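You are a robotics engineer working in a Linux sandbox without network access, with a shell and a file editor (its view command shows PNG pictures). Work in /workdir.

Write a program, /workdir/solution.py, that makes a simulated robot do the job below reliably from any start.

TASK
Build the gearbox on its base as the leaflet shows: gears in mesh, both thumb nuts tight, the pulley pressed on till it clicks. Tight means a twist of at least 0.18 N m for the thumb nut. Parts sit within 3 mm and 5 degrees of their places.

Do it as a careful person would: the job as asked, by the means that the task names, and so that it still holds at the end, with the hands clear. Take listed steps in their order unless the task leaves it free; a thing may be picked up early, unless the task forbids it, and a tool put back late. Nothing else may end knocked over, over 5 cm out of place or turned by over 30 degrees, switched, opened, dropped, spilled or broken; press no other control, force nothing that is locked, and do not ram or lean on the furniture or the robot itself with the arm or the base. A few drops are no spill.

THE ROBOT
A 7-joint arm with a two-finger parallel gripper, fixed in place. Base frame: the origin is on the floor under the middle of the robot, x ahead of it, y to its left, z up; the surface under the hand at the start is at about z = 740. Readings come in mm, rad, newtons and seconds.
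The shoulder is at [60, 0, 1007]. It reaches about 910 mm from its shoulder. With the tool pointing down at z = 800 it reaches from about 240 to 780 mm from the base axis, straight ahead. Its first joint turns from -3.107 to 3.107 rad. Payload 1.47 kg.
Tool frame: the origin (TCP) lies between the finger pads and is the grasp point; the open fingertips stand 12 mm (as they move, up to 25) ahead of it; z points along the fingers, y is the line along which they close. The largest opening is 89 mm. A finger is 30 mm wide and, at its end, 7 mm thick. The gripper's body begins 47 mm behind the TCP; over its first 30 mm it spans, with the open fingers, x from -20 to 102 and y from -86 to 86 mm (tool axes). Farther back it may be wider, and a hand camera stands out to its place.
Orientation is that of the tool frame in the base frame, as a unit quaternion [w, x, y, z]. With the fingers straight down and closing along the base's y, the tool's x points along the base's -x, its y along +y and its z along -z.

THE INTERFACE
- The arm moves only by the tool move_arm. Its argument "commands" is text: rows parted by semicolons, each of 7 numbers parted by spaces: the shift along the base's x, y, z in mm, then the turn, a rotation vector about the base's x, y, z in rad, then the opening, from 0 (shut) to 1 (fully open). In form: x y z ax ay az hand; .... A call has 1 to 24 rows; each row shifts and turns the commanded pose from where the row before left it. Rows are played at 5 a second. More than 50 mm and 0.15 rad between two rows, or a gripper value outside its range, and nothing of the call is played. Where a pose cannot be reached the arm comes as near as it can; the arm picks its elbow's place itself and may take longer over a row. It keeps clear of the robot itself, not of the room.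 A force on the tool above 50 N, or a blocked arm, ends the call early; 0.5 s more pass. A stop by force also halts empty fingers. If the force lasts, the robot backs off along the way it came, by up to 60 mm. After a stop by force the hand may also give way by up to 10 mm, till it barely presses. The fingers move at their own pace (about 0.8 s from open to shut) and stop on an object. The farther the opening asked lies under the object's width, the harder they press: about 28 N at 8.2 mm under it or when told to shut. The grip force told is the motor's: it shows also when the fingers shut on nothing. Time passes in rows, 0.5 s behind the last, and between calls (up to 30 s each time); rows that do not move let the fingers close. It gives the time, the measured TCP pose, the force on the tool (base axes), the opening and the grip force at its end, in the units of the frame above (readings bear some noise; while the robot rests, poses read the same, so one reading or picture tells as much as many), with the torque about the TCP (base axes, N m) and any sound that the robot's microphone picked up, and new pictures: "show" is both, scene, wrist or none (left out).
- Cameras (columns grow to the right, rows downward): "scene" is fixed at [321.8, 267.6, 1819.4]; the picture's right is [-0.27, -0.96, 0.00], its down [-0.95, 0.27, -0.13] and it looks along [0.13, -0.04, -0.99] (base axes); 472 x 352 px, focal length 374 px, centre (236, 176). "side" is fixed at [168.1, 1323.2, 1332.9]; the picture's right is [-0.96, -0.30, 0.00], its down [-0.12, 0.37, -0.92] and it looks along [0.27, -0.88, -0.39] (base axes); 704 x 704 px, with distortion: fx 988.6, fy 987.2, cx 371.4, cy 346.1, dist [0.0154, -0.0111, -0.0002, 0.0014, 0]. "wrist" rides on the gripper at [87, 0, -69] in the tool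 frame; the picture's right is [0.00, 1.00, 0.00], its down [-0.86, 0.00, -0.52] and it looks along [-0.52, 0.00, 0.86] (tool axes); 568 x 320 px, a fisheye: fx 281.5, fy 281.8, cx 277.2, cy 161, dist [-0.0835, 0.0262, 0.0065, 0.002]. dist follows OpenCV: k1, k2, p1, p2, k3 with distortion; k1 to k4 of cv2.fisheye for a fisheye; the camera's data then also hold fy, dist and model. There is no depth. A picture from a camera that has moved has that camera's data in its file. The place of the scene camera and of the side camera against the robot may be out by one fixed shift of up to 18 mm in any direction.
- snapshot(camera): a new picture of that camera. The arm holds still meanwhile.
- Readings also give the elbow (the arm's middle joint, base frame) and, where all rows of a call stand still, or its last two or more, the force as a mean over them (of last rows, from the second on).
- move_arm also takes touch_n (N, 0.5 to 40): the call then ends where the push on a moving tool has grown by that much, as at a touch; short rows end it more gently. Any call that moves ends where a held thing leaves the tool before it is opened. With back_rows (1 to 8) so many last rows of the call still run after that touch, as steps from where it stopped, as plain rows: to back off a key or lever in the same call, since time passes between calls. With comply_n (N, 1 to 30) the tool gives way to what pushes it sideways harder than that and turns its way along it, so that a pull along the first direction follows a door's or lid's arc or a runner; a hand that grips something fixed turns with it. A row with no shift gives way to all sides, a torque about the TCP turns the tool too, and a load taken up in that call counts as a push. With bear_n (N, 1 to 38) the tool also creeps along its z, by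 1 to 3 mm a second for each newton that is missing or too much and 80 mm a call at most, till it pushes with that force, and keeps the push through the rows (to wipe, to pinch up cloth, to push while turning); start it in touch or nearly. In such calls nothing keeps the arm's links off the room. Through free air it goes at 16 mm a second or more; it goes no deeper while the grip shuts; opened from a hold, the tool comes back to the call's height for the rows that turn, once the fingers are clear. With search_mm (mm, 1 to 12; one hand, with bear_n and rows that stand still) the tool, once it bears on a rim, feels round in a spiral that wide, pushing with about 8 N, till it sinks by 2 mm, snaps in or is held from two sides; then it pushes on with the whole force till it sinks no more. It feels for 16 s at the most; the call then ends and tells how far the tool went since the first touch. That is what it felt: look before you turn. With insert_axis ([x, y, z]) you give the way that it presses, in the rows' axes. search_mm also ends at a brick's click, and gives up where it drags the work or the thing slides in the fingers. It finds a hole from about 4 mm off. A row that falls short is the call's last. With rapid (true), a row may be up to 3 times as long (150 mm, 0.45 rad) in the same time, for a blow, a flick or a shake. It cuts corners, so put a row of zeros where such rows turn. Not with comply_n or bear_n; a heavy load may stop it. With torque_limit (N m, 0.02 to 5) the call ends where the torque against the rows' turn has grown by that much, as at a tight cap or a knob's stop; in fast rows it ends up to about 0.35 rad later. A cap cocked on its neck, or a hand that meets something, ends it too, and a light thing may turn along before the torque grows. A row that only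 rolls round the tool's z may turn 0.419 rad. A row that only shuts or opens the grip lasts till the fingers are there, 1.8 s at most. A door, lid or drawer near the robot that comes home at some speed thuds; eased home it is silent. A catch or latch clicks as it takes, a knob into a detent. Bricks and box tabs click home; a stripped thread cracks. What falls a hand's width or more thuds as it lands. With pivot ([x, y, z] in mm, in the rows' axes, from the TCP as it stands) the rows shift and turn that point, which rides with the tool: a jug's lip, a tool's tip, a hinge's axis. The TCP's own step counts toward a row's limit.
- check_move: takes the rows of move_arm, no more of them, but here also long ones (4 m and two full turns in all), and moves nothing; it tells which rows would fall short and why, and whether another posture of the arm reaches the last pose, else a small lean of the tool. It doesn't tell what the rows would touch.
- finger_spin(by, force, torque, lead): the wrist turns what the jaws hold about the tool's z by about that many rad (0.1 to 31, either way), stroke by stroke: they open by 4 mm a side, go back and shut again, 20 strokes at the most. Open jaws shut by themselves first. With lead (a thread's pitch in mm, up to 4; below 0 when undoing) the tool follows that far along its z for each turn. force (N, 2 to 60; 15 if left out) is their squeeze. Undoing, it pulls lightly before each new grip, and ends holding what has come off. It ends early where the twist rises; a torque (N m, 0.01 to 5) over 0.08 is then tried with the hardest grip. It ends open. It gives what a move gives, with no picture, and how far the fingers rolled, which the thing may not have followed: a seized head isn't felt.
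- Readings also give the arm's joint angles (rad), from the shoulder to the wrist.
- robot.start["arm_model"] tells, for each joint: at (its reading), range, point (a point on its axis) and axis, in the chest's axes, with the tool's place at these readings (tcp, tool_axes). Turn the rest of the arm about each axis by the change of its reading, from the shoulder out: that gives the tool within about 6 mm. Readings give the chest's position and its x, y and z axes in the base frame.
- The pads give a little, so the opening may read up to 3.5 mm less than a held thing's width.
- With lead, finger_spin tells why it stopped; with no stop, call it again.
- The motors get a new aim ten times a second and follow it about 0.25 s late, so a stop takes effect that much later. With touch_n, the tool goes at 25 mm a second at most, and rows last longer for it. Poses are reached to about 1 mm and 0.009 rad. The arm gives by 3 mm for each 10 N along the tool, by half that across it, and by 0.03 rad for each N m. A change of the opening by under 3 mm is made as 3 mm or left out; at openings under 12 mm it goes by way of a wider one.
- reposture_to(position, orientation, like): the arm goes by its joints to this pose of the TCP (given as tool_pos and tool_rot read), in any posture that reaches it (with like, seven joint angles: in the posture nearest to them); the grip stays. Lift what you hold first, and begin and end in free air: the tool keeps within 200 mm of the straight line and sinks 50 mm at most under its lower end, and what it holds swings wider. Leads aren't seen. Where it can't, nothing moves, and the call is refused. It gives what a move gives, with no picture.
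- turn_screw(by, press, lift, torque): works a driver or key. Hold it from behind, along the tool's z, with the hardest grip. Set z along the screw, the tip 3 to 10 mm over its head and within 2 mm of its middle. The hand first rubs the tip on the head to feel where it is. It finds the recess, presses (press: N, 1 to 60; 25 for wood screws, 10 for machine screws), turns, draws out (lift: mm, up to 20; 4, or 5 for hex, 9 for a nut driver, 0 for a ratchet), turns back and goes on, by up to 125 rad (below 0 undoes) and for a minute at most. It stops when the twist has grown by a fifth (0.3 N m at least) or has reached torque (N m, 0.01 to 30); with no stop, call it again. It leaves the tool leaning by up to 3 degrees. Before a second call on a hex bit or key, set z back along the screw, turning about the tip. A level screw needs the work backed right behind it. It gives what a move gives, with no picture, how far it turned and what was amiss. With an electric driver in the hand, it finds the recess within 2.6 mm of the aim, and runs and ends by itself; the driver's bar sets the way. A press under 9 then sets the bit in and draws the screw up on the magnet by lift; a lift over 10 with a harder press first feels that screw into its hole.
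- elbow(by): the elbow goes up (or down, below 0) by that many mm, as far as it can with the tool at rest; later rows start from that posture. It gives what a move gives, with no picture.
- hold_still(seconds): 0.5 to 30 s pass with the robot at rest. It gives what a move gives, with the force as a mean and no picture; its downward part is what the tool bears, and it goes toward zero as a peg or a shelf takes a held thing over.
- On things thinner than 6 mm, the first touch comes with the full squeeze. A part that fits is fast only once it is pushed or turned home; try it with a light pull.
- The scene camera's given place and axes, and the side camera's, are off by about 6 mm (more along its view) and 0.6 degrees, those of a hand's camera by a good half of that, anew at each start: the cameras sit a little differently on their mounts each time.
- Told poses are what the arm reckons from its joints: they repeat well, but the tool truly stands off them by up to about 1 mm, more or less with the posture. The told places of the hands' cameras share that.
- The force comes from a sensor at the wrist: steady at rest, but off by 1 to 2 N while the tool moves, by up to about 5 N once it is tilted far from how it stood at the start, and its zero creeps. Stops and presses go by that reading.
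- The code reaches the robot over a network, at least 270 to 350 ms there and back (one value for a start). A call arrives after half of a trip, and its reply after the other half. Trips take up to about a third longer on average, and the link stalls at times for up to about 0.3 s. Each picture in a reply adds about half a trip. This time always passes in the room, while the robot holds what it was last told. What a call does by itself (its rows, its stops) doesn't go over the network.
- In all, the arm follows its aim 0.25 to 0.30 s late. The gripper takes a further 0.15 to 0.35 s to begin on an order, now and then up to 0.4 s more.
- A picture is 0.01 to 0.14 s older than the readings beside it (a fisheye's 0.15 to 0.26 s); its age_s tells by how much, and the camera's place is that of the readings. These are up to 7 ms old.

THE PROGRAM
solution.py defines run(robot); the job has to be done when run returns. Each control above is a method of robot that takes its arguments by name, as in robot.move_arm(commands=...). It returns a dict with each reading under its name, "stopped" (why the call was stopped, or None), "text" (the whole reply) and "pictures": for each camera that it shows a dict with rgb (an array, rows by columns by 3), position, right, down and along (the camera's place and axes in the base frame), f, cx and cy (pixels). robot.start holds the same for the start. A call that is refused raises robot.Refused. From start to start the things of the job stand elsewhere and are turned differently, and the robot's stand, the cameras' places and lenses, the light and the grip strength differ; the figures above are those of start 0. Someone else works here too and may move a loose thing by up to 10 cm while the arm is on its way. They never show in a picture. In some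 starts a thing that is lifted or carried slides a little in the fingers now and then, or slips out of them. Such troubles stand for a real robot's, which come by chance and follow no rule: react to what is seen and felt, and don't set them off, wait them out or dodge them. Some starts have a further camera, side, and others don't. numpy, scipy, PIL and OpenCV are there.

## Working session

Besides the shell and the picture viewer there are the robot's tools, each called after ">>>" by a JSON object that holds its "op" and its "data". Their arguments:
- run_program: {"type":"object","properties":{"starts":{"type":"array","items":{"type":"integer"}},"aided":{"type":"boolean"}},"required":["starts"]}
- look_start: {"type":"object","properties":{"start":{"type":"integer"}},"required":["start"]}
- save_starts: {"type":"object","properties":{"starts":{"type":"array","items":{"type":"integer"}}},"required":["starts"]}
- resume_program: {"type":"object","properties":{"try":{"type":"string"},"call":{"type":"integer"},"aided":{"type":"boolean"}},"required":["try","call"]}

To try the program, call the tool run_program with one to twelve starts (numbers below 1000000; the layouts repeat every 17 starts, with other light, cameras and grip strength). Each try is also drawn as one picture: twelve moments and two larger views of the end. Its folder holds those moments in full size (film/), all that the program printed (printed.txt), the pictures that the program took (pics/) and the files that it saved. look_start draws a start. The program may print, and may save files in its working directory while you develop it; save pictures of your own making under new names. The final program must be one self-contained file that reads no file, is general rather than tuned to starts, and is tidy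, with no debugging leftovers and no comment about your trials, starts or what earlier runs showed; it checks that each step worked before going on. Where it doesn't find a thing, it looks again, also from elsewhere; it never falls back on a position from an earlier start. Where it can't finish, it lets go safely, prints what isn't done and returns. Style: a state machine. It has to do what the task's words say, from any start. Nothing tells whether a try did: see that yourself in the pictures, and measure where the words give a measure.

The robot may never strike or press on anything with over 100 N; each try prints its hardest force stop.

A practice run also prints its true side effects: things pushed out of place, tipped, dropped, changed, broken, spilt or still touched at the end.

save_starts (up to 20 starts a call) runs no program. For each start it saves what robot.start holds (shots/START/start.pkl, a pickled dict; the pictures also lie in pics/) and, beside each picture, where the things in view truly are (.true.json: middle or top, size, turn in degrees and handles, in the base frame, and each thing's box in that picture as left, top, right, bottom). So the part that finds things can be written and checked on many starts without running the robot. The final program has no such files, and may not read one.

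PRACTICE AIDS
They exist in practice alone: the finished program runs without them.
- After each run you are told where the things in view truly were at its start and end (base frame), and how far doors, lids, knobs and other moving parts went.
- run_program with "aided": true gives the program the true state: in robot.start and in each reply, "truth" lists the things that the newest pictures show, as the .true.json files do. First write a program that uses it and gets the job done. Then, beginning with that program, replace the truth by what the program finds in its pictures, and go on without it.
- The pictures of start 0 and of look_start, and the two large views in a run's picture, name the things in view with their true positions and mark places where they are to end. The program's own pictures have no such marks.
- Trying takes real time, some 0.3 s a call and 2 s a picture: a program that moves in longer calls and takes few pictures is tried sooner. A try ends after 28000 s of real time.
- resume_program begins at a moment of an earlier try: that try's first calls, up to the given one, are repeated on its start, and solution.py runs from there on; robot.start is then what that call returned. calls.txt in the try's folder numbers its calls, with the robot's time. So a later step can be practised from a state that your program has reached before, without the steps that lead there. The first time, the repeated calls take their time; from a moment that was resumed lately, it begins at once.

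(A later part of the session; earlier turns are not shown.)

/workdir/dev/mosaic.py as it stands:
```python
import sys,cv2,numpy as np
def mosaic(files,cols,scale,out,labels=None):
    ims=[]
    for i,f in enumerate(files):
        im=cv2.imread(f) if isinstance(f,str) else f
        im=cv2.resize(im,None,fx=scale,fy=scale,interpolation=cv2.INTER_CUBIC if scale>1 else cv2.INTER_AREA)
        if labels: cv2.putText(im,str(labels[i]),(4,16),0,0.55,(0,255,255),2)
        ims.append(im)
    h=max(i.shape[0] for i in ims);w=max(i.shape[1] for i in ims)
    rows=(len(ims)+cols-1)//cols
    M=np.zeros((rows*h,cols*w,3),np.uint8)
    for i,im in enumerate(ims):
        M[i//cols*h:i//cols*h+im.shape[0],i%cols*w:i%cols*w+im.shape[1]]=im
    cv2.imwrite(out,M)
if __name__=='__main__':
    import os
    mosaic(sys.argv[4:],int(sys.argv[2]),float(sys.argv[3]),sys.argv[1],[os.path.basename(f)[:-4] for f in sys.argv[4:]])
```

```bash
cd /workdir; cat src/p5*.py src/p6*.py; cat dev/trace.py dev/spy.py dev/build.sh dev/load.py
```

```text
# ---------------------------------------------------------------- moving the arm

SHOULDER = vec(60, 0, 1007)
UPPER_ARM, FOREARM, FOREARM_KINK = 297.7, 351.2, 12.75 * DEG
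WRIST_OFFSET, TOOL_LENGTH = 76.0, 247.0


class Dropped(Exception):
    """The part has left the fingers."""


class Bumped(Exception):
    """The arm was stopped where the way should have been free."""


def azimuth(point):
    return bearing_of(point - SHOULDER)


def heading_of(pose):
    """The tool's heading, counted so that the last joint stays away from its ends."""
    outward = azimuth(pose.p)
    return outward + wrap(bearing_of(swing(pose.axis, -UP) @ pose.R[:, 0]) - outward)


def wrist_posture(p, R):
    """For tool poses and a raised elbow: the wrist's place from the shoulder and its three angles."""
    x, y, z = np.moveaxis(R, -1, 0)
    flange = p - TOOL_LENGTH * z - SHOULDER
    forearm = unit(flange * (1, 1, 0))
    for _ in range(6):
        offset = unit(forearm - z * dot(forearm, z)[..., None])
        wrist = flange - WRIST_OFFSET * offset
        span, outward = norm(wrist)[..., None], unit(wrist * (1, 1, 0))
        fold = np.arccos(np.clip((FOREARM ** 2 + span ** 2 - UPPER_ARM ** 2) / (2 * FOREARM * span), -1, 1))
        slope = np.arcsin(wrist[..., 2:] / span) - fold - FOREARM_KINK
        forearm = np.cos(slope) * outward + np.sin(slope) * UP
    side = np.cross(UP, outward)
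    return (wrist, np.arctan2(dot(z, side), dot(z, np.cross(side, forearm))), np.arccos(np.clip(dot(forearm, z), -1, 1)),
            np.arctan2(-dot(offset, y), dot(offset, x)))


def strain(p, R):
    """How awkward tool poses are: 0 when easy, infinite when out of reach or near a flip of the wrist."""
    wrist, twist, bend, roll = wrist_posture(p, R)
    excess = np.maximum([(norm(wrist) - 605) / 27, (280 - norm(wrist)) / 55, (abs(twist) / DEG - 50) / 35,
                         (42 - bend / DEG) / 18, (abs(roll) / DEG - 110) / 35], 0)
    return np.where(excess.max(0) < 1, np.sum(excess ** 2, 0), math.inf)


class Arm:
    """Turns goal poses into rows, and keeps track of the pose that the motors were last told."""

    def __init__(self, robot):
        self.robot, self.mount = robot, NOMINAL_MOUNT
        self.load_width = None
        self.adopt(robot.start)

    def note(self, reply):
        self.reply = reply
        self.pose = Frame(vec(*reply["tool_pos"]), Rotation.from_quat(np.roll(reply["tool_rot"], -1)).as_matrix())
        self.opening = float(reply["opening"])
        self.force = vec(*reply["contact_force"])

    def adopt(self, reply):
        """Takes over from wherever one of the robot's own motions has left the arm."""
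        self.note(reply)
        self.aim, self.grip, self.heading = self.pose, self.opening, heading_of(self.pose)

    def view(self):
        reply = self.reply if self.reply.get("pictures") else self.robot.snapshot(camera="wrist")
        picture = reply["pictures"]["wrist"]
        axes = Rotation.from_matrix(np.column_stack([picture[k] for k in ("right", "down", "along")])).as_matrix()
        return View(picture, Frame(self.pose.p, axes @ NOMINAL_MOUNT.R.T), self.opening, self.mount)

    def path(self, goals, step=40.0):
        """Poses, with their headings, at most one row apart from the aim through the goals."""
        poses = [(self.aim, self.heading)]
        for goal in goals:
            start, heading = poses[-1]
            a = np.r_[start.p, rotvec(swing(-UP, start.axis)), heading]
            b = np.r_[goal.p, rotvec(swing(-UP, goal.axis)), heading_of(goal)]
            count = max(1, math.ceil(norm((b - a)[:3]) / step), math.ceil((norm((b - a)[3:6]) + abs(b - a)[6]) / 0.14))
            for x in np.linspace(a, b, count + 1)[1:]:
                poses.append((Frame(x[:3], rot(x[3:6]) @ tool_axes(x[6])), x[6]))
        return poses

    def rows(self, poses):
        grip = float(np.clip(self.grip / FULL_OPENING, 0, 1))
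        return "; ".join(" ".join(f"{v:.5f}" for v in (*(b.p - a.p), *rotvec(b.R @ a.R.T), grip))
                         for (a, _), (b, _) in zip(poses, poses[1:]))

    def move(self, *goals, grip=None, step=40.0, rest=0, look=False, **options):
        """Goes through the goals; with a force option, tells whether it got to the end without a stop."""
        self.grip = self.grip if grip is None else grip
        poses = self.path(goals, step)
        poses += poses[-1:] * max(rest, 2 * look, not goals)
        for first in range(0, len(poses) - 1, 24):
            leg = poses[first:first + 25]
            show = "wrist" if look and first + 25 >= len(poses) else "none"
            self.note(self.robot.move_arm(commands=self.rows(leg), show=show, **options))
            self.aim, self.heading = leg[-1]
            stopped = self.reply["stopped"]
            if stopped or norm(self.force) < 4:
                self.resync(1.0 if stopped or norm(self.pose.p - self.aim.p) > 2 else 0.3)
            if self.load_width and self.opening < self.load_width - 3:
                raise Dropped
            if stopped and not options:
                raise Bumped
            if stopped:
                return False
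        return True

    def resync(self, gain=1.0):
        self.aim = self.aim.moved(gain * (self.pose.p - self.aim.p), gain * rotvec(self.pose.R @ self.aim.R.T))
        self.heading += wrap(heading_of(self.aim) - self.heading)

    def is_twisted(self):
        joints = self.reply["joint angles"]
        return abs(joints[2]) > 0.7 or abs(joints[4]) > 1.6 or joints[5] < 0

    def straighten(self):
        """Brings the elbow up and the wrist to its plain posture; the tool has to be high in free air."""
        wrist, *angles = wrist_posture(self.pose.p, self.pose.R)
        like = [azimuth(wrist + SHOULDER), 0.0, 0.0, 1.5, *map(float, angles)]
        with contextlib.suppress(self.robot.Refused):
            self.adopt(self.robot.reposture_to(position=list(self.reply["tool_pos"]), orientation=list(self.reply["tool_rot"]), like=like))


# ---------------------------------------------------------------- planning grips and ways

VIEW_HEIGHT = 235.0
SPINS = np.array([rot(UP * angle * DEG) for angle in range(0, 360, 10)])
PICK_ROOMS = ((5.0, 5, 0.0), (3.0, 3, 0.8), (2.0, 1, 3.0))  # play inside the fingers, margin around them, cost
PLACE_ROOMS = ((4.0, 4, 0.0), (2.5, 2, 0.8))


def box_skin(box, spacing):
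    points = grid(*(np.linspace(low, high, 1 + math.ceil((high - low) / s)) for low, high, s in zip(*box, spacing)))
    return points[np.any((points == box[0]) | (points == box[1]), 1)]


BODY = np.vstack([box_skin(box, (13, 13, 25)) for box in (
    ((-25, -52, -83), (25, 52, -47)), ((-37, -52, -152), (37, 52, -83)), ((-55, -18, -119), (-37, 18, -83)),
    ((75, -13, -100), (108, 13, -68)), ((37, -6, -122), (75, 6, -92)))]
    + [circle(radius, z, spacing=14)[0] for radius, z in ((53, -175), (60, -200), (75, -230), (75, -260), (75, -290))])


@lru_cache(maxsize=64)
def finger_points(opening):
    boxes = finger_boxes(opening)
    points = np.vstack([box_skin(box, (5.4, 7, 10)) for box in boxes[:2]] + [box_skin(box, (10, 9, 16)) for box in boxes[2:]])
    return np.vstack([points, points * (1, -1, 1)])


def headroom(terrain, p, R, opening, margin):
    """How far tool poses could sink before the hand comes too close to something."""
    fingers, body = (p[..., None, :] + points @ np.swapaxes(R, -1, -2) for points in (finger_points(opening), BODY))
    return np.minimum(terrain.gaps(fingers, margin).min(-1) - 1.2, terrain.gaps(body, 8).min(-1) - 4)


@dataclass(eq=False)
class Grip:
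    """A way to hold a part: its pose in the tool frame and its width between the pads."""
    held: Frame
    width: float
    cost: float = 0.0


@dataclass(eq=False)
class Goal:
    """A pose that a part has or is to have; it may be let go up to `drop` above it."""
    pose: Frame
    easy_tilt: float
    rooms: tuple = PLACE_ROOMS
    cost: float = 0.0
    drop: float = 0.0
    final: bool = False

    def tilt_cost(self, tilt):
        return tilt / self.easy_tilt * (0.4 + 0.8 * tilt / self.easy_tilt)


@dataclass(eq=False)
class Reach:
    """A tool pose that has a gripped part at a goal, and the opening that there is room for."""
    goal: Goal
    tool: Frame
    opening: float
    drop: float
    cost: float


def contact(band, held, width):
    """The points, 0.5 mm apart, where a band's axis runs between the pads well clear of their edges."""
    line = held.out(grid((-2, 2), [0], np.arange(band.low + 0.25, band.high, 0.5))).reshape(2, -1, 3)
    return line.mean(0)[np.all((abs(line[..., 0]) < 15) & (abs(tip_reach(width) - 18 - line[..., 2]) < 18), 0)]


@lru_cache(maxsize=None)
def grips_for(kind):
    """The firm grips on a part's bands, with the fingers at any slant to its axis, and from end to end."""
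    grips = {}
    slants = [sign * s * DEG for s in (0, 10, 20, 30, 45, 60, 75, 90, 105, 120, 135, 150, 165, 180) for sign in (1, -1)]
    for band in (b for b in kind.bands if b.high - b.low >= 6):
        width, length = 2 * band.radius, band.high - band.low
        wider = kind.skin[(norm(kind.skin[:, :2]) > band.radius + 0.3) & (kind is not PLATE)]
        anchors = np.linspace(band.low + 3, band.high - 3, math.ceil(length / 7))
        for slant, anchor, x, depth in itertools.product(slants, anchors, (0, -6, 6, -11, 11), (1.5, 3, 4.5, 6, 9)):
            R = rot(Y * (math.pi + slant))
            held = Frame(vec(x, 0, tip_reach(width) - depth) - anchor * R[:, 2], R)
            line, others = contact(band, held, width), held.out(wider)
            fouled = np.any((abs(others[:, 1]) > band.radius) & (abs(others[:, 0]) < 17.5) & (others[:, 2] < tip_reach(width) + 1.2))
            if len(line) >= 7 and not fouled and held.out(kind.skin)[:, 2].min() > -30:
                cost = 16 / min(len(line), 44) + 0.7 * (line[:, 0].mean() / 10) ** 2 + 0.3 / (tip_reach(width) - line[:, 2].min())
                grips[(round(slant / DEG) % 360, *np.round(held.p))] = Grip(held, width, cost)
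    if kind is PLATE:
        return [Grip(grip.held @ Frame(ORIGIN, across), grip.width, grip.cost) for grip in grips.values() for across in SPINS[9::18]]
    endwise = (Frame(vec(x, kind.height / 2, tip_reach(kind.height) - 2.5), rot(X * math.pi / 2)) for x in (0, -11, 11))
    return list(grips.values()) + [Grip(held, kind.height, 4.0) for held in endwise]


def best_reach(kind, grip, goal, terrain, limit=math.inf):
    """The cheapest turn about the part's axis that has the hand clear of everything; None if over the limit."""
    R = goal.pose.R @ (SPINS[:1] if kind is PLATE else SPINS) @ grip.held.R.T
    p = goal.pose.p - R @ grip.held.p
    tilt, roll = np.arccos(np.clip(-R[:, 2, 2], -1, 1)), np.arcsin(np.clip(R[:, 2, 1], -1, 1))
    cost = goal.cost + np.where(tilt < 70 * DEG, goal.tilt_cost(tilt) + (roll / 0.45) ** 2, math.inf) + 0.02 * (1 - R[:, 1, 0])
    if goal.final:
        cost += 0.6 * (R[:, :, 1] @ goal.pose.R[:, 1]) ** 2
    if cost.min() < limit:
        cost += strain(p, R)
    best = None
    for play, margin, squeeze in goal.rooms:
        turns = np.flatnonzero(cost + squeeze < limit)
        if len(turns):
            opening = min(grip.width + 2 * play, FULL_OPENING)
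            spare = headroom(terrain, p[turns] + R[turns, :, 2] * max(0, tip_reach(grip.width) - tip_reach(opening)), R[turns], opening, margin)
            drop = np.maximum(-spare, 0)
            total = np.where(drop <= goal.drop, cost[turns] + squeeze + 0.2 * np.sqrt(np.maximum(1.5 - spare, 0)), math.inf)
            i = total.argmin()
            if total[i] < limit:
                best, limit = Reach(goal, Frame(p[turns[i]], R[turns[i]]), opening, drop[i], total[i]), total[i]
    return best


def best_place(kind, grip, goals, terrain, limit=math.inf):
    best = None
    for goal in goals:
        if least_cost(grip, goal) < limit:
            best = best_reach(kind, grip, goal, terrain, limit) or best
            limit = best.cost if best else limit
    return best


def least_cost(grip, goal):
    return goal.cost + goal.tilt_cost(abs(goal.pose.tilt + grip.held.tilt - math.pi))


@dataclass(eq=False)
class Plan:
    part: Part
    grip: Grip
    pick: Reach
    place: Reach
    cost: float


def plan_transfer(part, goals, terrain):
    """The cheapest way to pick the part up and bring it to one of the goals, or None."""
    start = Goal(part.pose, 35 * DEG, PICK_ROOMS)
    best, limit = None, 30.0
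    ranked = [(grip.cost + least_cost(grip, start), min(least_cost(grip, goal) for goal in goals), grip) for grip in grips_for(part.kind)]
    for before, after, grip in sorted(ranked, key=lambda entry: entry[0] + entry[1]):
        if before + after > limit - 0.05:
            break
        pick = best_reach(part.kind, grip, start, terrain, limit - grip.cost - after)
        place = pick and best_place(part.kind, grip, goals, terrain, limit - grip.cost - pick.cost)
        if place:
            limit = grip.cost + pick.cost + place.cost
            best = Plan(part, grip, pick, place, limit)
    return best


def resting_goals(part, spots):
    """Poses in which to leave a part at these spots for a better grip: upright or nearly, or else lying."""
    kind = part.kind
    toppling = math.atan2(kind.bands[0].radius, kind.middle[2])
    tilts = [(0.0, 5.0)] * (toppling > 0.2) + [(min(0.55 * toppling, 0.5), 5.5)] * (toppling > 0.5) + [(math.pi / 2, 11.0)]
    goals = []
    for spot, (tilt, cost) in itertools.product(spots, tilts[:1] if kind is PLATE else tilts):
        for direction in np.arange(8 if tilt else 1) * math.pi / 4:
            R = rot(tilt * compass(direction))
            pose = Frame(spot - (R @ kind.middle) * (1, 1, 0) - UP * (kind.skin @ R[2]).min(), R)
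            goals += [Goal(way, 45 * DEG, cost=cost) for way in both_ways(kind, pose)]
    return goals


def both_ways(kind, pose):
    return [pose, upended(kind, pose)] if kind.either_way and kind is not PLATE and pose.tilt < 1.5 else [pose]


def viewpoint(terrain, spot, heading):
    """A tool pose close to this heading with the camera over the spot, or as near to it as there is room."""
    options = grid(np.arange(0, 301, 30), np.arange(-180, 180, 15) * DEG, vec(20, 35) * DEG)
    R = np.array([tool_axes(heading + turn, pitch) for _, turn, pitch in options])
    p = vec(*spot[:2], TABLE_Z + VIEW_HEIGHT) + np.outer(options[:, 0], unit(vec(480 - spot[0], -spot[1], 0))) - R @ NOMINAL_MOUNT.p
    cost = abs(options) @ (1 / 25, 1, 2) + strain(p, R) + 100 * (headroom(terrain, p, R, FULL_OPENING, 8) < 8)
    return Frame(p[cost.argmin()], R[cost.argmin()])


def way_over(terrain, arm, goal, cloud, floor):
    """Poses that take these points of the tool frame straight up, over everything and down to the goal."""
    level = [pose for pose, _ in arm.path([Frame(vec(*goal.p[:2], arm.aim.p[2]), goal.R)], 30)]
    points = np.array([pose.out(cloud) for pose in level])
    rise = np.maximum(15 - terrain.gaps(points, 20), floor - points[..., 2]).max(1)
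    rise = np.maximum.reduce([rise, np.r_[0, rise[:-1]], np.r_[rise[1:], goal.p[2] - arm.aim.p[2]]])
    rise = np.minimum(np.maximum.accumulate(rise), np.maximum.accumulate(rise[::-1])[::-1])
    way = [pose.moved(UP * up) for pose, up in zip(level, rise)]
    return way[:1] * int(rise[0] > 5) + way + way[-1:] * int(way[-1].p[2] > goal.p[2] + 5) + [goal]


import time as _time
np.set_printoptions(precision=1, suppress=True, linewidth=250)
_out = open("trace.txt", "w", buffering=1)


def _truth(b, kind, near):
    T = [t for t in b.arm.reply.get("truth") or [] if t["name"] == kind.name]
    t = min(T, key=lambda t: norm(vec(*t["centre"]) - near)) if T else None
    return f" |true {vec(*t['centre']) - near} T{t['tilt']}" if t and norm(vec(*t["centre"]) - near) < 40 else ""


def _detail(b, name, before):
    a = b.arm
    if name == "calibrate" and b.bench:
        return f"base {b.bench.base.p} mount {a.mount.p - NOMINAL_MOUNT.p} J{vec(*a.reply['joint angles'])}"
    if name in ("survey", "search"):
        miss = [s.kind for s in b.todo]
        for p in b.bench.loose:
            miss.remove(p.kind)
        return f"missing {[k.name for k in miss]} " + " ".join(f"{p.kind.name[:9]}:{p.score:.2f}" + (f"T{p.pose.tilt / DEG:.0f}" if p.pose.tilt > .03 else "") for p in b.bench.loose if p.score < .55 or p.pose.tilt > .03)
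    if name in ("choose", "measure") and b.plan:
        p = b.plan
        s = f"{p.part.kind.name} {p.part.centre - b.bench.base.p} T{p.part.pose.tilt / DEG:.0f} s{p.part.score:.2f}"
        if name == "choose":
            return s + f" J3 {a.reply['joint angles'][2]:.1f}"
        return s + f" c{p.cost:.1f} w{p.grip.width} sl{180 - p.grip.held.tilt / DEG:.0f} h{heading_of(p.pick.tool) / DEG:.0f} t{180 - p.pick.tool.tilt / DEG:.0f} o{p.pick.opening} {p.place.goal.final}" + _truth(b, p.part.kind, p.part.centre)
    if name == "approach":
        return f"shift {b.plan.pick.tool.p - before['pick']} " + " ".join(f"{p.score:.2f}/T{p.pose.tilt / DEG:.0f}/z{p.pose.p[2]:.1f}" for p in FITS[-2:])
    if name == "grasp":
        return f"opening {a.opening} F{a.force}"
    if name == "align" and b.grip:
        h, m = before["held"], b.kind.middle
        return (f"dheld {b.grip.held.out(m) - h.out(m)} dbase {b.bench.base.p - before['base']} turn {b.turn / DEG:.1f} "
                + " ".join(f"{a.pose.into(p.centre) - h.out(m)}{math.asin(np.cross(h.axis, p.pose.axis @ a.pose.R)[1]) / DEG:.0f}/{p.score:.2f}" for p in FITS[:2])
                + _truth(b, b.kind, (a.pose @ b.grip.held).out(m)))
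    if name in ("insert", "jiggle") and b.grip:
        return f"h {b.height():.1f}/{b.step.seat + b.place.drop:.1f} F{a.force - b.tare} off{b.offset} turn {b.turn / DEG:.1f} stops {sum(bool(r['stopped']) for r in LOG[before['n']:])}"
    if name == "verify":
        p = best_of(FITS)
        return f"z {b.bench.base.into(p.pose.p)[2] - b.step.seat:.1f} s{p.score:.2f} views {sum(bool(r['pictures']) for r in LOG[before['n']:])}" + _truth(b, b.step.kind, b.bench.base.out((0, b.step.y, b.step.seat + b.step.kind.middle[2])))
    if name == "tighten":
        return " ".join(str(r["torque"][2]) for r in LOG[before["n"]:][-16:])
    if name == "press":
        return " ".join(f"{r['kw'].get('bear_n')}:{r['tool_pos'][2]}:{r.get('heard')}" for r in LOG[before["n"]:])
    return ""


FITS = []
_fit_part = fit_part


def fit_part(*a, **k):
    FITS.append(_fit_part(*a, **k))
    return FITS[-1]


def _wrap(name):
    f = getattr(Builder, name)

    def g(b):
        b.robot.tag = f"{len(STEPS) - len(b.todo)} {name}"
        FITS.clear()
        before = dict(n=len(LOG), pick=b.plan and b.plan.pick.tool.p, held=b.grip and b.grip.held, base=b.bench and b.bench.base.p)
        head, t = f"{b.arm.reply['time']:5.0f} #{len(LOG):<4} {b.robot.tag:12}", _time.process_time()
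        SNAP.append(dict(n=len(LOG), name=name, step=len(STEPS) - len(b.todo), mount=(b.arm.mount.p, b.arm.mount.R), wood=b.wood,
                         base=b.bench and (b.bench.base.p, b.bench.base.R), held=b.grip and (b.grip.held.p, b.grip.held.R),
                         part=b.plan and (b.kind.name, b.plan.part.pose.p, b.plan.part.pose.R),
                         loose=b.bench and [(p.kind.name, p.pose.p, p.pose.R) for p in b.bench.loose]))
        try:
            r = f(b)
        except Exception as e:
            print(head, "EXC", repr(e), b.arm.reply["stopped"], b.arm.force, b.arm.opening, file=_out)
            raise
        odd = {str(x.get("heard")) for x in LOG[before["n"]:] if x.get("heard")} | {x["stopped"][:90] for x in LOG[before["n"]:] if x.get("stopped") and "as was asked" not in x["stopped"] and "twist" not in x["stopped"]}
        t = _time.process_time() - t
        print(head, "->" + r.name[:6], _detail(b, name, before), odd or "", f"cpu{t:.0f}" if t > 3 else "", file=_out)
        return r
    setattr(Builder, name, g)


SNAP = []
for _s in State:
    if _s is not State.END:
        _wrap(_s.name.lower())


def main(robot):
    import pickle
    try:
        Builder(robot).run()
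    finally:
        pickle.dump(SNAP, open("snap.pkl", "wb"))


LOG = []


class Spy:
    def __init__(self, robot):
        self._r, self.start, self.Refused = robot, robot.start, robot.Refused
        self.tag = ""

    def __getattr__(self, name):
        def call(**kw):
            r = getattr(self._r, name)(**kw)
            LOG.append(dict(r, call=name, kw=kw, tag=self.tag))
            return r
        return call


_run = main if "main" in globals() else run


def run(robot):
    import pickle
    try:
        _run(Spy(robot))
    finally:
        for r in LOG:
            for p in (r.get("pictures") or {}).values():
                p["png"] = cv2.imencode(".png", np.asarray(p.pop("rgb")))[1]
        pickle.dump(LOG, open("log.pkl", "wb"))
#!/bin/bash
# build.sh final | [dev files]
cd /workdir
if [ "$1" == final ]; then cat src/p*.py > solution.py; else cat src/p*.py "$@" dev/spy.py > solution.py; fi
python3 -c "import ast;ast.parse(open('/workdir/solution.py').read())" && wc -l solution.py
date
import sys,glob,pickle,time,json
sys.path.insert(0,'/workdir/dev')
from mosaic import mosaic
exec(compile(''.join(open(f).read() for f in sorted(glob.glob('/workdir/src/p*.py'))),'SRC','exec'))
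np.set_printoptions(precision=2,suppress=True,linewidth=200)
def mkview(r,mount=NOMINAL_MOUNT):
    p=r['pictures']['wrist']
    C=Rotation.from_matrix(np.array([p['right'],p['down'],p['along']]).T).as_matrix()
    return View(p,Frame(vec(*r['tool_pos']),C@NOMINAL_MOUNT.R.T),r['opening'],mount)
def overlay(v,sets,centre=None,h=60,s=3):
    im=np.clip(v.image,0,255).astype(np.uint8)[...,::-1].copy()
    if centre is None: o=np.zeros(2); 
    else:
        c=np.round(v.project(vec(*centre))).astype(int); c=np.clip(c,-100,700);o=c-h
        im=cv2.copyMakeBorder(im,400,600,400,400,cv2.BORDER_CONSTANT)[o[1]+400:o[1]+400+2*h,o[0]+400:o[0]+400+2*h]
    im=cv2.resize(im,None,fx=s,fy=s,interpolation=cv2.INTER_CUBIC)
    for k,P in enumerate(sets):
        if len(P):
            for q in (v.project(P)-o+.5)*s-.5:
                if abs(q).max()<5000: cv2.circle(im,(int(round(q[0])),int(round(q[1]))),1 if s>2 else 0,[(0,255,0),(255,0,255),(255,255,0)][k%3],-1)
    return im
def loadlog(n,st=None):
    d=glob.glob('/workdir/runs/%03d_*'%n+('' if st is None else 'start%d'%st))[0]
    L=pickle.load(open(d+'/log.pkl','rb'))
    for r in L:
        for p in (r.get('pictures') or {}).values():
            if 'png' in p: p['rgb']=cv2.imdecode(p.pop('png'),-1)
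    return L
def haspic(r): return 'wrist' in (r.get('pictures') or {})

SURVEYS=[(4,17),(4,18),(4,19)]+[(5,s) for s in (3,4,5,7,8,9,10,11,12,33)]
def truth(st):
    seen={}
    for c in ['scene','wrist','side']:
        for t in json.load(open(f'/workdir/shots/{st%17}/pics/000_{c}.true.json'))['things']: seen[(t['name'],tuple(t['centre']))]=t
    return list(seen.values())
def survey(st):
    n=dict((s,n) for n,s in SURVEYS)[st];c=pickle.load(open('/workdir/dev/cal.pkl','rb'))[st]
    return Frame(*c[:2]),[mkview(r,Frame(*c[2:])) for r in loadlog(n,st) if r['tag']=='survey' and haspic(r)]
BYNAME={k.name:k for k in (BEARING,PINION,PLAIN_SHAFT,HEX_SHAFT,WIDE_SPACER,NARROW_SPACER,DOUBLE_GEAR,OUTPUT_GEAR,STANDOFF,NUT,PULLEY,PLATE)}
def ortho(V,c,z,hx,hy,s=1):
    P=grid(np.arange(-hx,hx,1/s)+c[0],np.arange(-hy,hy,1/s)+c[1],[z]).reshape(int(2*hx*s),int(2*hy*s),3)
    out=np.zeros(P.shape,np.float32);best=np.full(P.shape[:2],1e9)
    for v in V:
        d=norm((P-v.camera.p)[...,:2]);k=v.sees(P)&(d<best);out[k]=v.sample(v.project(P))[k];best[k]=d[k]
    return np.clip(out,0,255).astype(np.uint8)[...,::-1].copy()
```

```bash
cd /workdir; cat > dev/tr.py <<'E'
import sys,glob,re
# tr.py run start [from_step to_step] : condensed trace
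f=glob.glob('/workdir/runs/%03d_start%s/trace.txt'%(int(sys.argv[1]),sys.argv[2]))[0]
a,b=(int(sys.argv[3]),int(sys.argv[4])) if len(sys.argv)>4 else (0,99)
skip=set(sys.argv[5].split(',')) if len(sys.argv)>5 else {'carry','release','advance'}
run=0
for l in open(f):
    w=l.split()
    try: s=int(w[2])
    except: print(l.rstrip()[:200]); continue
    if not a<=s<=b: continue
    if w[3] in('insert','jiggle'):
        run+=1
        if run>5 and ('JIGGLE' in l or 'INSERT' in l): continue
    else:
        if run>5: print('   ...',run,'insert/jiggle')
        run=0
    if w[3] in skip and 'EXC' not in l and '{' not in l: continue
    print(re.sub(r' +',' ',l.rstrip())[:260])
E
python3 dev/tr.py 15 7 9 18 carry,release,advance,choose,grasp
```

```text
 1006 #473 9 measure ->APPROA output gear [ 69.2 -385.5 -10. ] T0 s0.60 c2.7 w22 sl20 h-40 t20 o32.0 True |true [ 0.5 -0.4 0. ] T0
 1016 #476 9 approach ->GRASP shift [0.1 0.2 0. ] 0.60/T1/z739.7 0.59/T0/z740.0
 1035 #483 9 align ->INSERT dheld [-0.1 -0.4 -0. ] dbase [ 0.1 -0.1 0. ] turn 5.6 [-0.1 -0.5 0. ]-0/0.42 [ 0. -0.4 -0.1]0/0.42 |true [ 0.5 -0.1 0.1] T0
 1035 #483 9 insert ->JIGGLE h 35.9/22.0 F[ 0. -0.4 0.7] off[0. 0. 0.] turn 5.6 stops 1
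 1044 #486 9 jiggle ->INSERT h 39.1/22.0 F[ 0.2 -0.1 -0.5] off[0. 0. 0.] turn 19.4 stops 0
 1045 #487 9 insert ->JIGGLE h 36.1/22.0 F[0.2 0.2 0.2] off[0. 0. 0.] turn 19.4 stops 1
 1049 #489 9 jiggle ->INSERT h 39.0/22.0 F[-0.1 0.1 -0.6] off[0. 0. 0.] turn 33.3 stops 0
 1050 #490 9 insert ->JIGGLE h 36.0/22.0 F[ 0.3 0.2 -0.2] off[0. 0. 0.] turn 33.3 stops 1
 1124 #529 9 insert ->RELEAS h 22.1/22.0 F[-0.4 -0.3 0.6] off[0. 0. 0.] turn -11.6 stops 0
   ... 31 insert/jiggle
 1136 #534 9 verify ->ADVANC z 0.0 s0.49 views 1 |true [ 0.9 -0.4 -0. ] T0
 1137 #535 10 measure ->APPROA long standoff [ 57.5 -225.6 13. ] T0 s0.62 c0.4 w14 sl0 h90 t0 o24.0 True |true [ 0. -0.2 0. ] T0
 1145 #537 10 approach ->GRASP shift [-0.1 0.1 0. ] 0.61/T0/z750.7 0.60/T0/z751.0
 1162 #543 10 align ->INSERT dheld [-0.2 -0.2 -0. ] dbase [-1.2 0.1 0. ] turn 0.0 [-0.2 -0.2 -0. ]0/0.45 [ 0.8 -0.4 -0.9]-1/0.51 |true [1.1 0.2 0.2] T0
 1162 #543 10 insert ->RELEAS h -0.0/0.0 F[ 1.2 -0.5 0.5] off[0. 0. 0.] turn 0.0 stops 0
 1172 #548 10 verify ->ADVANC z -0.5 s0.58 views 1 |true [ 1. 1.1 -0. ] T0
 1173 #549 11 measure ->APPROA long standoff [ 69.4 -184.8 13. ] T0 s0.53 c0.6 w14 sl0 h20 t0 o24.0 True |true [ 0.4 -0.2 0. ] T0
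 1180 #551 11 approach ->GRASP shift [0.1 0.1 0. ] 0.57/T1/z750.9 0.56/T0/z751.0
 1195 #556 11 search ->SURVEY missing ['long standoff']
 1210 #562 11 survey ->CHOOSE missing [] long stan:0.52 cpu13
 1260 #579 11 measure ->APPROA long standoff [ 69.3 -184.8 13. ] T0 s0.56 c0.6 w14 sl0 h20 t0 o24.0 True |true [ 0.5 -0.2 0. ] T0
 1278 #581 11 approach ->GRASP shift [-0. 0.2 0. ] 0.60/T1/z750.8 0.57/T0/z751.0
 1291 #586 11 search ->SURVEY missing ['long standoff']
 1306 #592 11 survey ->CHOOSE missing [] thumb nut:0.50 long stan:0.48 cpu24
 1356 #609 11 measure ->APPROA long standoff [ 69.4 -184.6 13. ] T0 s0.63 c0.6 w14 sl0 h20 t0 o24.0 True |true [ 0.4 -0.4 0. ] T0
 1385 #611 11 approach ->GRASP shift [0. 0. 0.] 0.63/T0/z750.7 0.62/T0/z751.0
 1399 #616 11 search ->SURVEY missing ['long standoff'] thumb nut:0.50 cpu3
 1414 #622 11 survey ->CHOOSE missing [] thumb nut:0.53 pulley:0.50 long stan:0.49 cpu18
 1466 #639 11 measure ->APPROA long standoff [ 69.6 -184.7 13. ] T0 s0.61 c0.6 w14 sl0 h10 t0 o24.0 True |true [ 0.2 -0.2 0. ] T0
 1489 #641 11 approach ->GRASP shift [-0.3 0.7 0. ] 0.49/T2/z751.4 0.46/T0/z751.0
 1506 #647 11 align ->INSERT dheld [-0.2 -0.1 -0. ] dbase [ 0.7 -0.3 0. ] turn 0.0 [-0.2 -0.1 -0. ]0/0.27 [ 4. -0.1 -2.1]2/0.26 |true [0.9 1.4 1.6] T1
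 1506 #647 11 insert ->RELEAS h 1.0/0.0 F[-2.2 0.8 -0.3] off[-1. 0.3 0. ] turn 0.0 stops 2
 1519 #654 11 verify ->ADVANC z -0.2 s0.46 views 1 |true [ 1.1 0.3 -0. ] T0
 1520 #655 12 measure ->APPROA bearing plate [ -14.9 -252.9 2.3] T0 s0.85 c1.4 w56 sl0 h89 t0 o66.0 True |true [ 0. 0.2 -0.3] T0
 1526 #657 12 approach ->GRASP shift [-0. -0. -0.4] 0.82/T0/z761.0
 1542 #663 12 align ->INSERT dheld [-1. -0.4 -0. ] dbase [0. 0. 0.] turn 0.2 [-1. -0.4 0. ]0/0.70 [-0.7 -0.4 -0.4]-0/0.75 |true [0.6 1.2 0.2] T0
 1542 #663 12 insert ->RELEAS h 48.0/48.0 F[-0.2 0.3 0.3] off[0. 0. 0.] turn 0.2 stops 0
 1555 #669 12 verify ->ADVANC z 0.6 s0.63 views 1 |true [ 1.1 0.3 -0. ] T0
 1556 #670 13 measure ->APPROA flange bearing [-32.6 255.1 -4.5] T0 s0.84 c1.4 w28 sl0 h90 t0 o38.0 True |true [ 0.7 0.2 -0.5] T0
 1563 #672 13 approach ->GRASP shift [ 0.3 -0.3 0. ] 0.80/T1/z751.7 0.75/T0/z751.0
 1577 #678 13 align ->INSERT dheld [ 0.4 -0.4 0. ] dbase [-0.6 0.3 0. ] turn 0.0 [ 0.4 -0.4 0. ]-0/0.77 [ 0. -0.4 0.3]-1/0.78 |true [ 0.2 0.3 -0. ] T0
 1577 #678 13 insert ->RELEAS h 49.5/49.8 F[0.2 0. 0. ] off[0. 0. 0.] turn 0.0 stops 0
 1589 #683 13 verify ->ADVANC z -0.4 s0.75 views 1 |true [ 1. 0.6 -0.5] T0
 1597 #686 14 measure ->APPROA flange bearing [-47.8 375.8 -15.5] T0 s0.80 c1.7 w28 sl0 h110 t0 o38.0 True |true [ 0.4 0.3 -0.5] T0
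 1605 #688 14 approach ->GRASP shift [-0.1 -0.1 0. ] 0.81/T1/z740.1 0.81/T0/z740.0
 1621 #694 14 align ->INSERT dheld [ 0.2 -0.4 -0. ] dbase [0.6 1.2 0. ] turn 0.0 [ 0.2 -0.4 0. ]0/0.80 [-0.3 -0.4 0.4]-0/0.81 |true [ 0.9 0.7 -0.4] T0
 1621 #694 14 insert ->RELEAS h 50.2/49.8 F[ 0.7 -2.5 0.5] off[0. 0. 0.] turn 0.0 stops 0
 1632 #699 14 verify ->ADVANC z 1.0 s0.75 views 1 |true [ 0.1 -0.1 0.5] T0
 1633 #700 15 measure ->APPROA flange bearing [ -0.4 372.7 -15.5] T0 s0.80 c1.4 w28 sl0 h90 t0 o38.0 True |true [ 0.4 0.2 -0.5] T0
 1640 #702 15 approach ->GRASP shift [-0.1 -0.1 0. ] 0.81/T1/z740.1 0.80/T0/z740.0
 1656 #708 15 align ->INSERT dheld [-0.3 -0.3 0. ] dbase [ 0.5 -0.9 0. ] turn 0.0 [-0.3 -0.3 -0. ]-0/0.77 [-0.9 -0.3 0.5]-1/0.78 |true [0.6 0.4 0.1] T1
 1656 #708 15 insert ->RELEAS h 49.1/49.5 F[-0.4 -0.2 0. ] off[0. 0. 0.] turn 0.0 stops 0
 1668 #713 15 verify ->ADVANC z 0.1 s0.74 views 1 |true [ 0.2 0.2 -0.5] T0
 1670 #714 16 measure ->APPROA thumb nut [-12. 309.5 -3.5] T0 s0.70 c0.8 w28.2 sl0 h90 t0 o38.2 True
 1677 #716 16 approach ->GRASP shift [-0.1 0.1 0. ] 0.69/T1/z750.7 0.67/T0/z751.0
 1692 #722 16 align ->INSERT dheld [-0.2 -0.5 -0. ] dbase [-1.3 -0.2 0. ] turn 0.0 [-0.2 -0.5 0. ]-0/0.52 [-2.3 -0.5 2.1]-0/0.62
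 1692 #722 16 insert ->RELEAS h 61.2/61.0 F[-0.7 -0.1 -1.1] off[0. 0. 0.] turn 0.0 stops 1
 1700 #727 16 verify ->TIGHTE z 0.5 s0.72 views 1
 1702 #728 16 tighten ->ADVANC 0.15 0.2 0.19 0.13 0.13 0.1 0.17 0.15 0.15 0.17 0.19 0.17 0.2 -0.03 -0.03 -0.03
 1964 #773 17 measure ->APPROA thumb nut [ 54.2 370. -14.5] T0 s0.67 c1.8 w28.2 sl10 h90 t10 o38.2 True
 1971 #775 17 approach ->GRASP shift [0. 0.2 0. ] 0.67/T1/z739.5 0.65/T0/z740.0
 1988 #781 17 align ->INSERT dheld [-0.1 -0.4 -0. ] dbase [1.5 0.4 0. ] turn 0.0 [-0.1 -0.4 -0. ]0/0.54 [-2. -0.3 1.8]-1/0.61
 1988 #781 17 insert ->RELEAS h 61.4/61.0 F[ 0. -0.8 -1.4] off[0. 0. 0.] turn 0.0 stops 1
 1996 #786 17 verify ->TIGHTE z 1.1 s0.64 views 1
 1997 #787 17 tighten ->ADVANC 0.17 0.14 0.2 0.16 0.21 0.2 0.13 0.15 0.13 0.21 0.17 0.18 0.2 -0.01 -0.02 -0.02
 2268 #856 18 measure ->APPROA pulley [ -1. 179.3 -3.5] T0 s0.76 c0.7 w32 sl0 h90 t0 o42.0 True
 2276 #858 18 approach ->GRASP shift [-0.1 0.3 0. ] 0.78/T1/z750.6 0.76/T0/z751.0
 2291 #864 18 align ->INSERT dheld [-0.4 -0.3 0. ] dbase [-1. 0.1 0. ] turn 0.0 [-0.4 -0.3 0. ]0/0.64 [-1.1 -0.5 0.8]-2/0.73
 2291 #864 18 insert ->RELEAS h 63.8/64.2 F[ 1.2 -2.1 1.3] off[-0. -0.1 0. ] turn 0.0 stops 3
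 2307 #872 18 verify ->PRESS z 0.3 s0.60 views 1
 2308 #873 18 press ->ADVANC None:881.4:None None:865.9:None 14:865.5:None 20:864.5:snap None:864.6:None None:864.5:None {'snap'}
```

View /workdir/runs/015_start7/film.png

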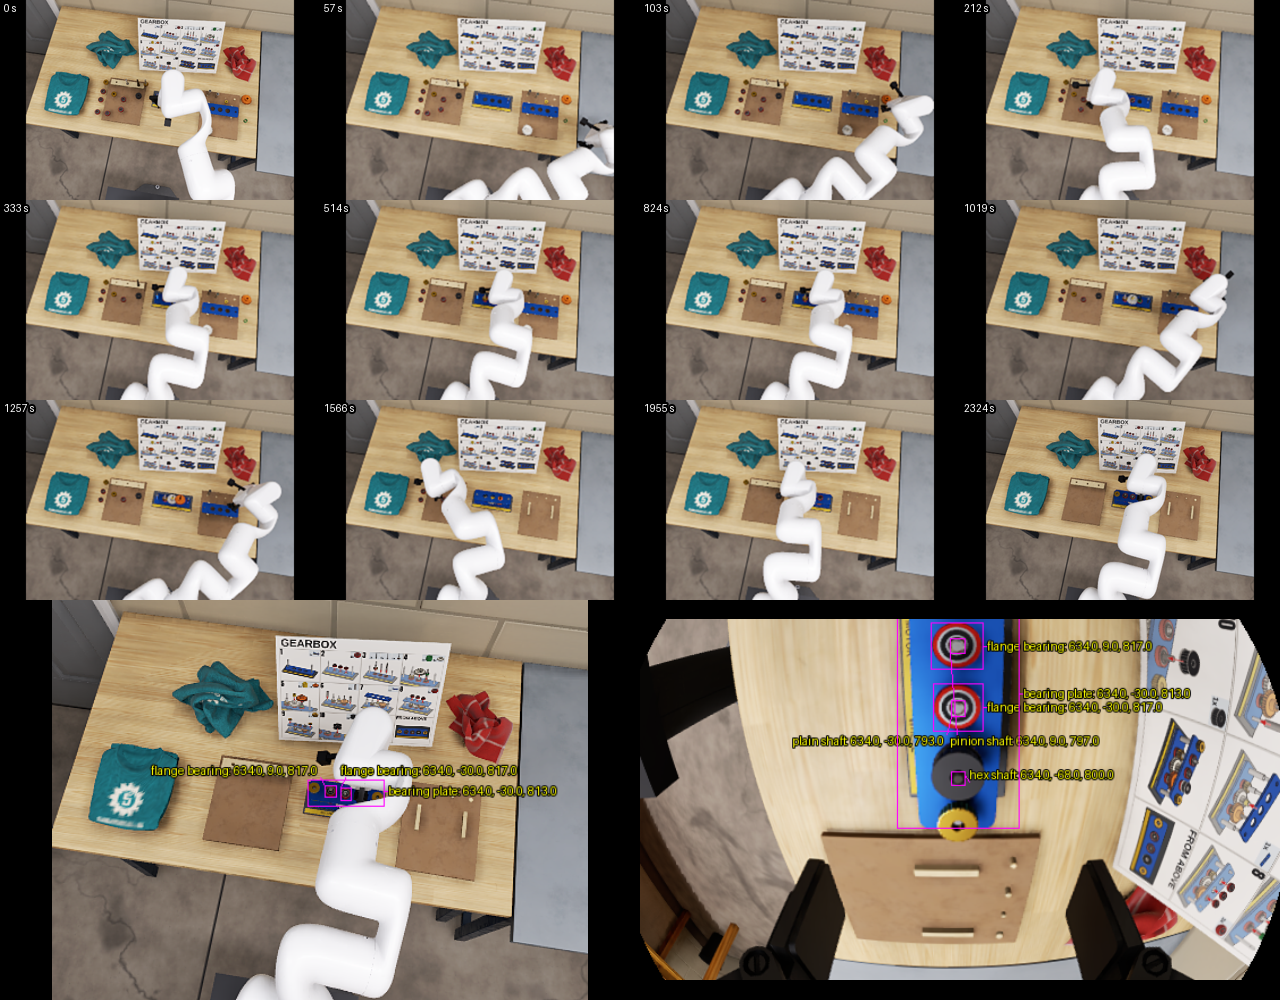

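```bash
cd /workdir; ls runs/015_start7; cat runs/015_start7/printed.txt | tail -5; cat > /tmp/a.py <<'E'
import pickle
L=pickle.load(open('/workdir/runs/015_start7/log.pkl','rb'))
for i in list(range(728,773))+list(range(787,856)):
    r=L[i]; print(i,r['call'][:6],'%.0f'%r['time'],r['tool_pos'],r['opening'],r['finger_force'],r['contact_force'],r['torque'],(r['stopped'] or '')[:60], r['text'][-200:].replace('\n',' ') if r['call']!='move_arm' and i<736 else '')
E
python3 /tmp/a.py | cut -c1-330 | awk 'NR<22 || (NR>44 && NR<100 && (NR<62 || NR%3==0))'
```

```text
calls.txt
film
film.png
log.pkl
pics
printed.txt
snap.pkl
solution.py
trace.txt
The gearbox is built.
728 move_a 1704 [634.8, 49.9, 882.0] 38.4 0.0 [-0.1, 0.0, 0.1] [0.01, -0.02, -0.03]  
729 move_a 1707 [634.3, 50.2, 850.6] 38.4 0.0 [-0.4, 0.0, 0.0] [0.01, -0.05, -0.02]  
730 finger 1727 [634.9, 50.1, 849.3] 41.6 0.0 [-0.2, -0.1, 0.2] [0.01, -0.02, -0.03]  , -0.251, 1.733, 0.147, 0.937, 1.583] elbow: [240.0, 42.0, 1240.0] chest position: [-0.1, -0.1, 1007.1] chest axes: [[1.0, 0.0, 0.0], [0.0, 1.0, 0.0], [0.0, 0.0, 1.0]] fingers rolled: 6.283 strokes: 3
731 move_a 1733 [634.8, 49.7, 851.6] 41.6 0.1 [-0.3, -0.1, 0.2] [0.01, -0.04, -0.02]  
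732 finger 1753 [634.9, 50.3, 851.0] 41.6 0.0 [-0.2, -0.1, 0.0] [0.01, -0.02, -0.02]  2, -0.246, 1.737, 0.15, 0.934, 1.578] elbow: [238.9, 41.0, 1241.1] chest position: [-0.1, -0.1, 1007.1] chest axes: [[1.0, 0.0, 0.0], [0.0, 1.0, 0.0], [0.0, 0.0, 1.0]] fingers rolled: 6.283 strokes: 3
733 move_a 1759 [634.5, 50.9, 850.7] 42.0 0.1 [-0.2, 0.5, 0.4] [-0.05, -0.02, -0.03]  
734 finger 1778 [635.3, 50.4, 850.1] 42.0 0.1 [-0.2, -0.1, -0.1] [0.02, -0.03, -0.03]  , -0.246, 1.744, 0.152, 0.922, 1.573] elbow: [239.1, 41.2, 1240.9] chest position: [-0.1, -0.1, 1007.1] chest axes: [[1.0, 0.0, 0.0], [0.0, 1.0, 0.0], [0.0, 0.0, 1.0]] fingers rolled: 6.283 strokes: 3
735 move_a 1784 [635.0, 50.5, 852.9] 42.0 0.1 [0.0, 0.0, 0.1] [0.0, 0.0, -0.03]  
736 finger 1805 [634.8, 50.2, 851.9] 42.0 0.0 [0.1, 0.0, 0.2] [0.0, 0.01, -0.03]  
737 move_a 1810 [634.7, 50.0, 851.9] 42.0 0.1 [-0.1, -0.5, 0.1] [0.07, -0.02, -0.02]  
738 finger 1831 [634.7, 50.0, 850.5] 41.6 0.2 [0.0, 0.2, 0.2] [-0.03, 0.0, -0.03]  
739 move_a 1836 [634.2, 49.7, 850.2] 41.6 0.0 [0.0, 0.1, 0.2] [-0.01, 0.0, -0.03]  
740 finger 1858 [634.2, 49.8, 848.8] 41.6 0.0 [-0.2, 0.0, 0.0] [0.02, -0.03, -0.03]  
741 move_a 1863 [634.5, 49.7, 851.4] 41.6 0.0 [-0.4, 0.0, 0.2] [0.01, -0.06, -0.03]  
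742 finger 1907 [634.3, 49.8, 851.2] 41.6 0.0 [0.0, -0.1, 0.1] [0.02, 0.0, -0.03]  
743 move_a 1912 [634.6, 49.8, 851.2] 41.6 0.0 [0.0, -0.1, 0.2] [0.02, 0.0, -0.02]  
744 move_a 1913 [634.6, 49.9, 851.3] 41.6 0.1 [-0.3, -0.3, 0.3] [0.05, -0.05, -0.02]  
745 finger 1928 [634.0, 49.9, 851.2] 42.0 0.1 [-0.1, -0.2, 0.3] [0.04, -0.02, -0.03] the twist at the wrist rose to the torque asked for 
746 move_a 1931 [634.1, 50.2, 850.5] 37.9 0.1 [-0.2, 0.0, 0.2] [0.01, -0.04, -0.02]  
747 move_a 1932 [634.2, 50.2, 850.6] 28.0 28.0 [-1.5, -0.2, 1.2] [0.0, -0.08, 0.0]  
748 move_a 1934 [634.2, 50.6, 850.6] 28.0 27.8 [-0.4, 2.8, 0.4] [0.08, 0.0, 0.11]  
772 move_a 1964 [634.4, 49.9, 873.0] 88.8 0.0 [-0.2, -0.4, 0.3] [0.07, -0.04, -0.03]  
787 move_a 2000 [633.7, -108.8, 882.4] 37.7 0.2 [-0.5, -0.1, 0.2] [0.02, -0.08, -0.03]  
788 move_a 2003 [633.8, -109.1, 851.0] 37.7 0.0 [-0.3, -0.2, 0.4] [0.03, -0.04, -0.03]  
789 finger 2022 [633.9, -109.9, 850.6] 42.0 0.1 [-0.3, -0.5, 0.2] [0.08, -0.04, -0.03]  
790 move_a 2028 [633.7, -110.1, 850.5] 42.0 0.1 [-0.5, -0.3, 0.3] [0.05, -0.08, -0.03]  
791 finger 2049 [633.6, -110.2, 849.9] 41.6 0.1 [-0.5, -0.2, 0.7] [0.03, -0.08, -0.03]  
792 move_a 2054 [633.7, -110.8, 851.9] 41.6 0.0 [-0.3, -0.1, 0.7] [0.03, -0.04, -0.03]  
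793 finger 2074 [633.4, -109.4, 850.8] 41.6 0.2 [-0.5, -0.2, 0.5] [0.04, -0.08, -0.03]  
794 move_a 2080 [633.8, -110.0, 850.6] 41.6 0.1 [-0.5, -0.2, 0.5] [0.04, -0.08, -0.03]  
795 finger 2100 [633.7, -110.5, 849.5] 42.0 0.2 [-0.3, 0.0, 0.3] [0.0, -0.05, -0.03]  
796 move_a 2106 [633.3, -110.8, 851.9] 42.0 0.1 [-0.2, -0.2, 0.4] [0.03, -0.04, -0.03]  
797 finger 2126 [633.6, -110.3, 850.8] 41.6 0.0 [-0.2, -0.2, 0.4] [0.04, -0.04, -0.02]  
798 move_a 2131 [633.5, -110.1, 850.3] 41.6 0.1 [0.0, -0.1, 0.2] [0.03, -0.01, -0.02]  
799 finger 2151 [633.4, -109.9, 849.1] 42.0 0.1 [-0.1, -0.2, 0.6] [0.03, -0.03, -0.02]  
800 move_a 2157 [633.3, -109.9, 851.3] 42.0 0.0 [-0.6, -0.1, 0.3] [0.02, -0.1, -0.02]  
801 finger 2172 [633.2, -109.0, 851.9] 42.0 0.0 [-0.4, -0.3, 0.3] [0.04, -0.07, -0.02] the twist at the wrist rose to the torque asked for 
802 move_a 2174 [633.7, -109.5, 850.1] 37.9 0.0 [-0.3, -0.2, 0.6] [0.02, -0.06, -0.02]  
804 move_a 2177 [633.5, -109.3, 850.1] 27.6 27.8 [-0.4, 0.0, 0.7] [0.01, -0.01, 0.2]  
807 move_a 2180 [633.3, -110.6, 850.0] 28.0 27.8 [-0.2, -0.4, 0.7] [0.0, 0.0, 0.11]  
810 move_a 2183 [633.4, -109.8, 850.2] 28.0 27.9 [-0.9, 0.7, 0.8] [0.01, -0.04, 0.18]  
813 move_a 2187 [633.6, -109.5, 850.2] 28.0 28.1 [0.1, 0.2, 0.5] [-0.02, -0.08, 0.16]  
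816 move_a 2190 [633.7, -109.5, 850.1] 28.0 28.1 [0.2, -0.3, 0.6] [0.03, -0.01, 0.22]  
819 move_a 2193 [633.9, -109.4, 850.1] 27.6 28.1 [0.1, -0.4, 0.2] [0.03, -0.03, 0.16]  
822 move_a 2196 [633.8, -109.6, 850.1] 28.0 27.8 [0.3, -0.4, 0.4] [0.05, -0.03, 0.15]  
825 move_a 2200 [633.8, -109.7, 850.1] 27.6 27.7 [0.0, -0.4, 0.2] [0.07, -0.04, 0.17]  
828 finger 2234 [633.5, -110.0, 851.4] 42.0 0.0 [-0.2, -0.4, 0.5] [0.05, -0.03, -0.02] the twist at the wrist rose to the torque asked for 
831 move_a 2241 [633.2, -109.8, 850.1] 28.0 27.7 [-0.5, -0.4, 0.3] [0.06, -0.06, 0.17]  
834 move_a 2244 [633.1, -110.1, 850.1] 28.0 27.8 [-0.2, 0.1, 0.2] [-0.02, -0.02, 0.21]  
837 move_a 2248 [633.1, -110.0, 850.0] 27.6 28.1 [-0.3, -0.3, 0.4] [0.02, -0.03, 0.14]  
840 move_a 2251 [633.4, -109.6, 849.9] 28.0 27.6 [-0.7, 0.1, 0.6] [0.02, -0.03, 0.17]  
```

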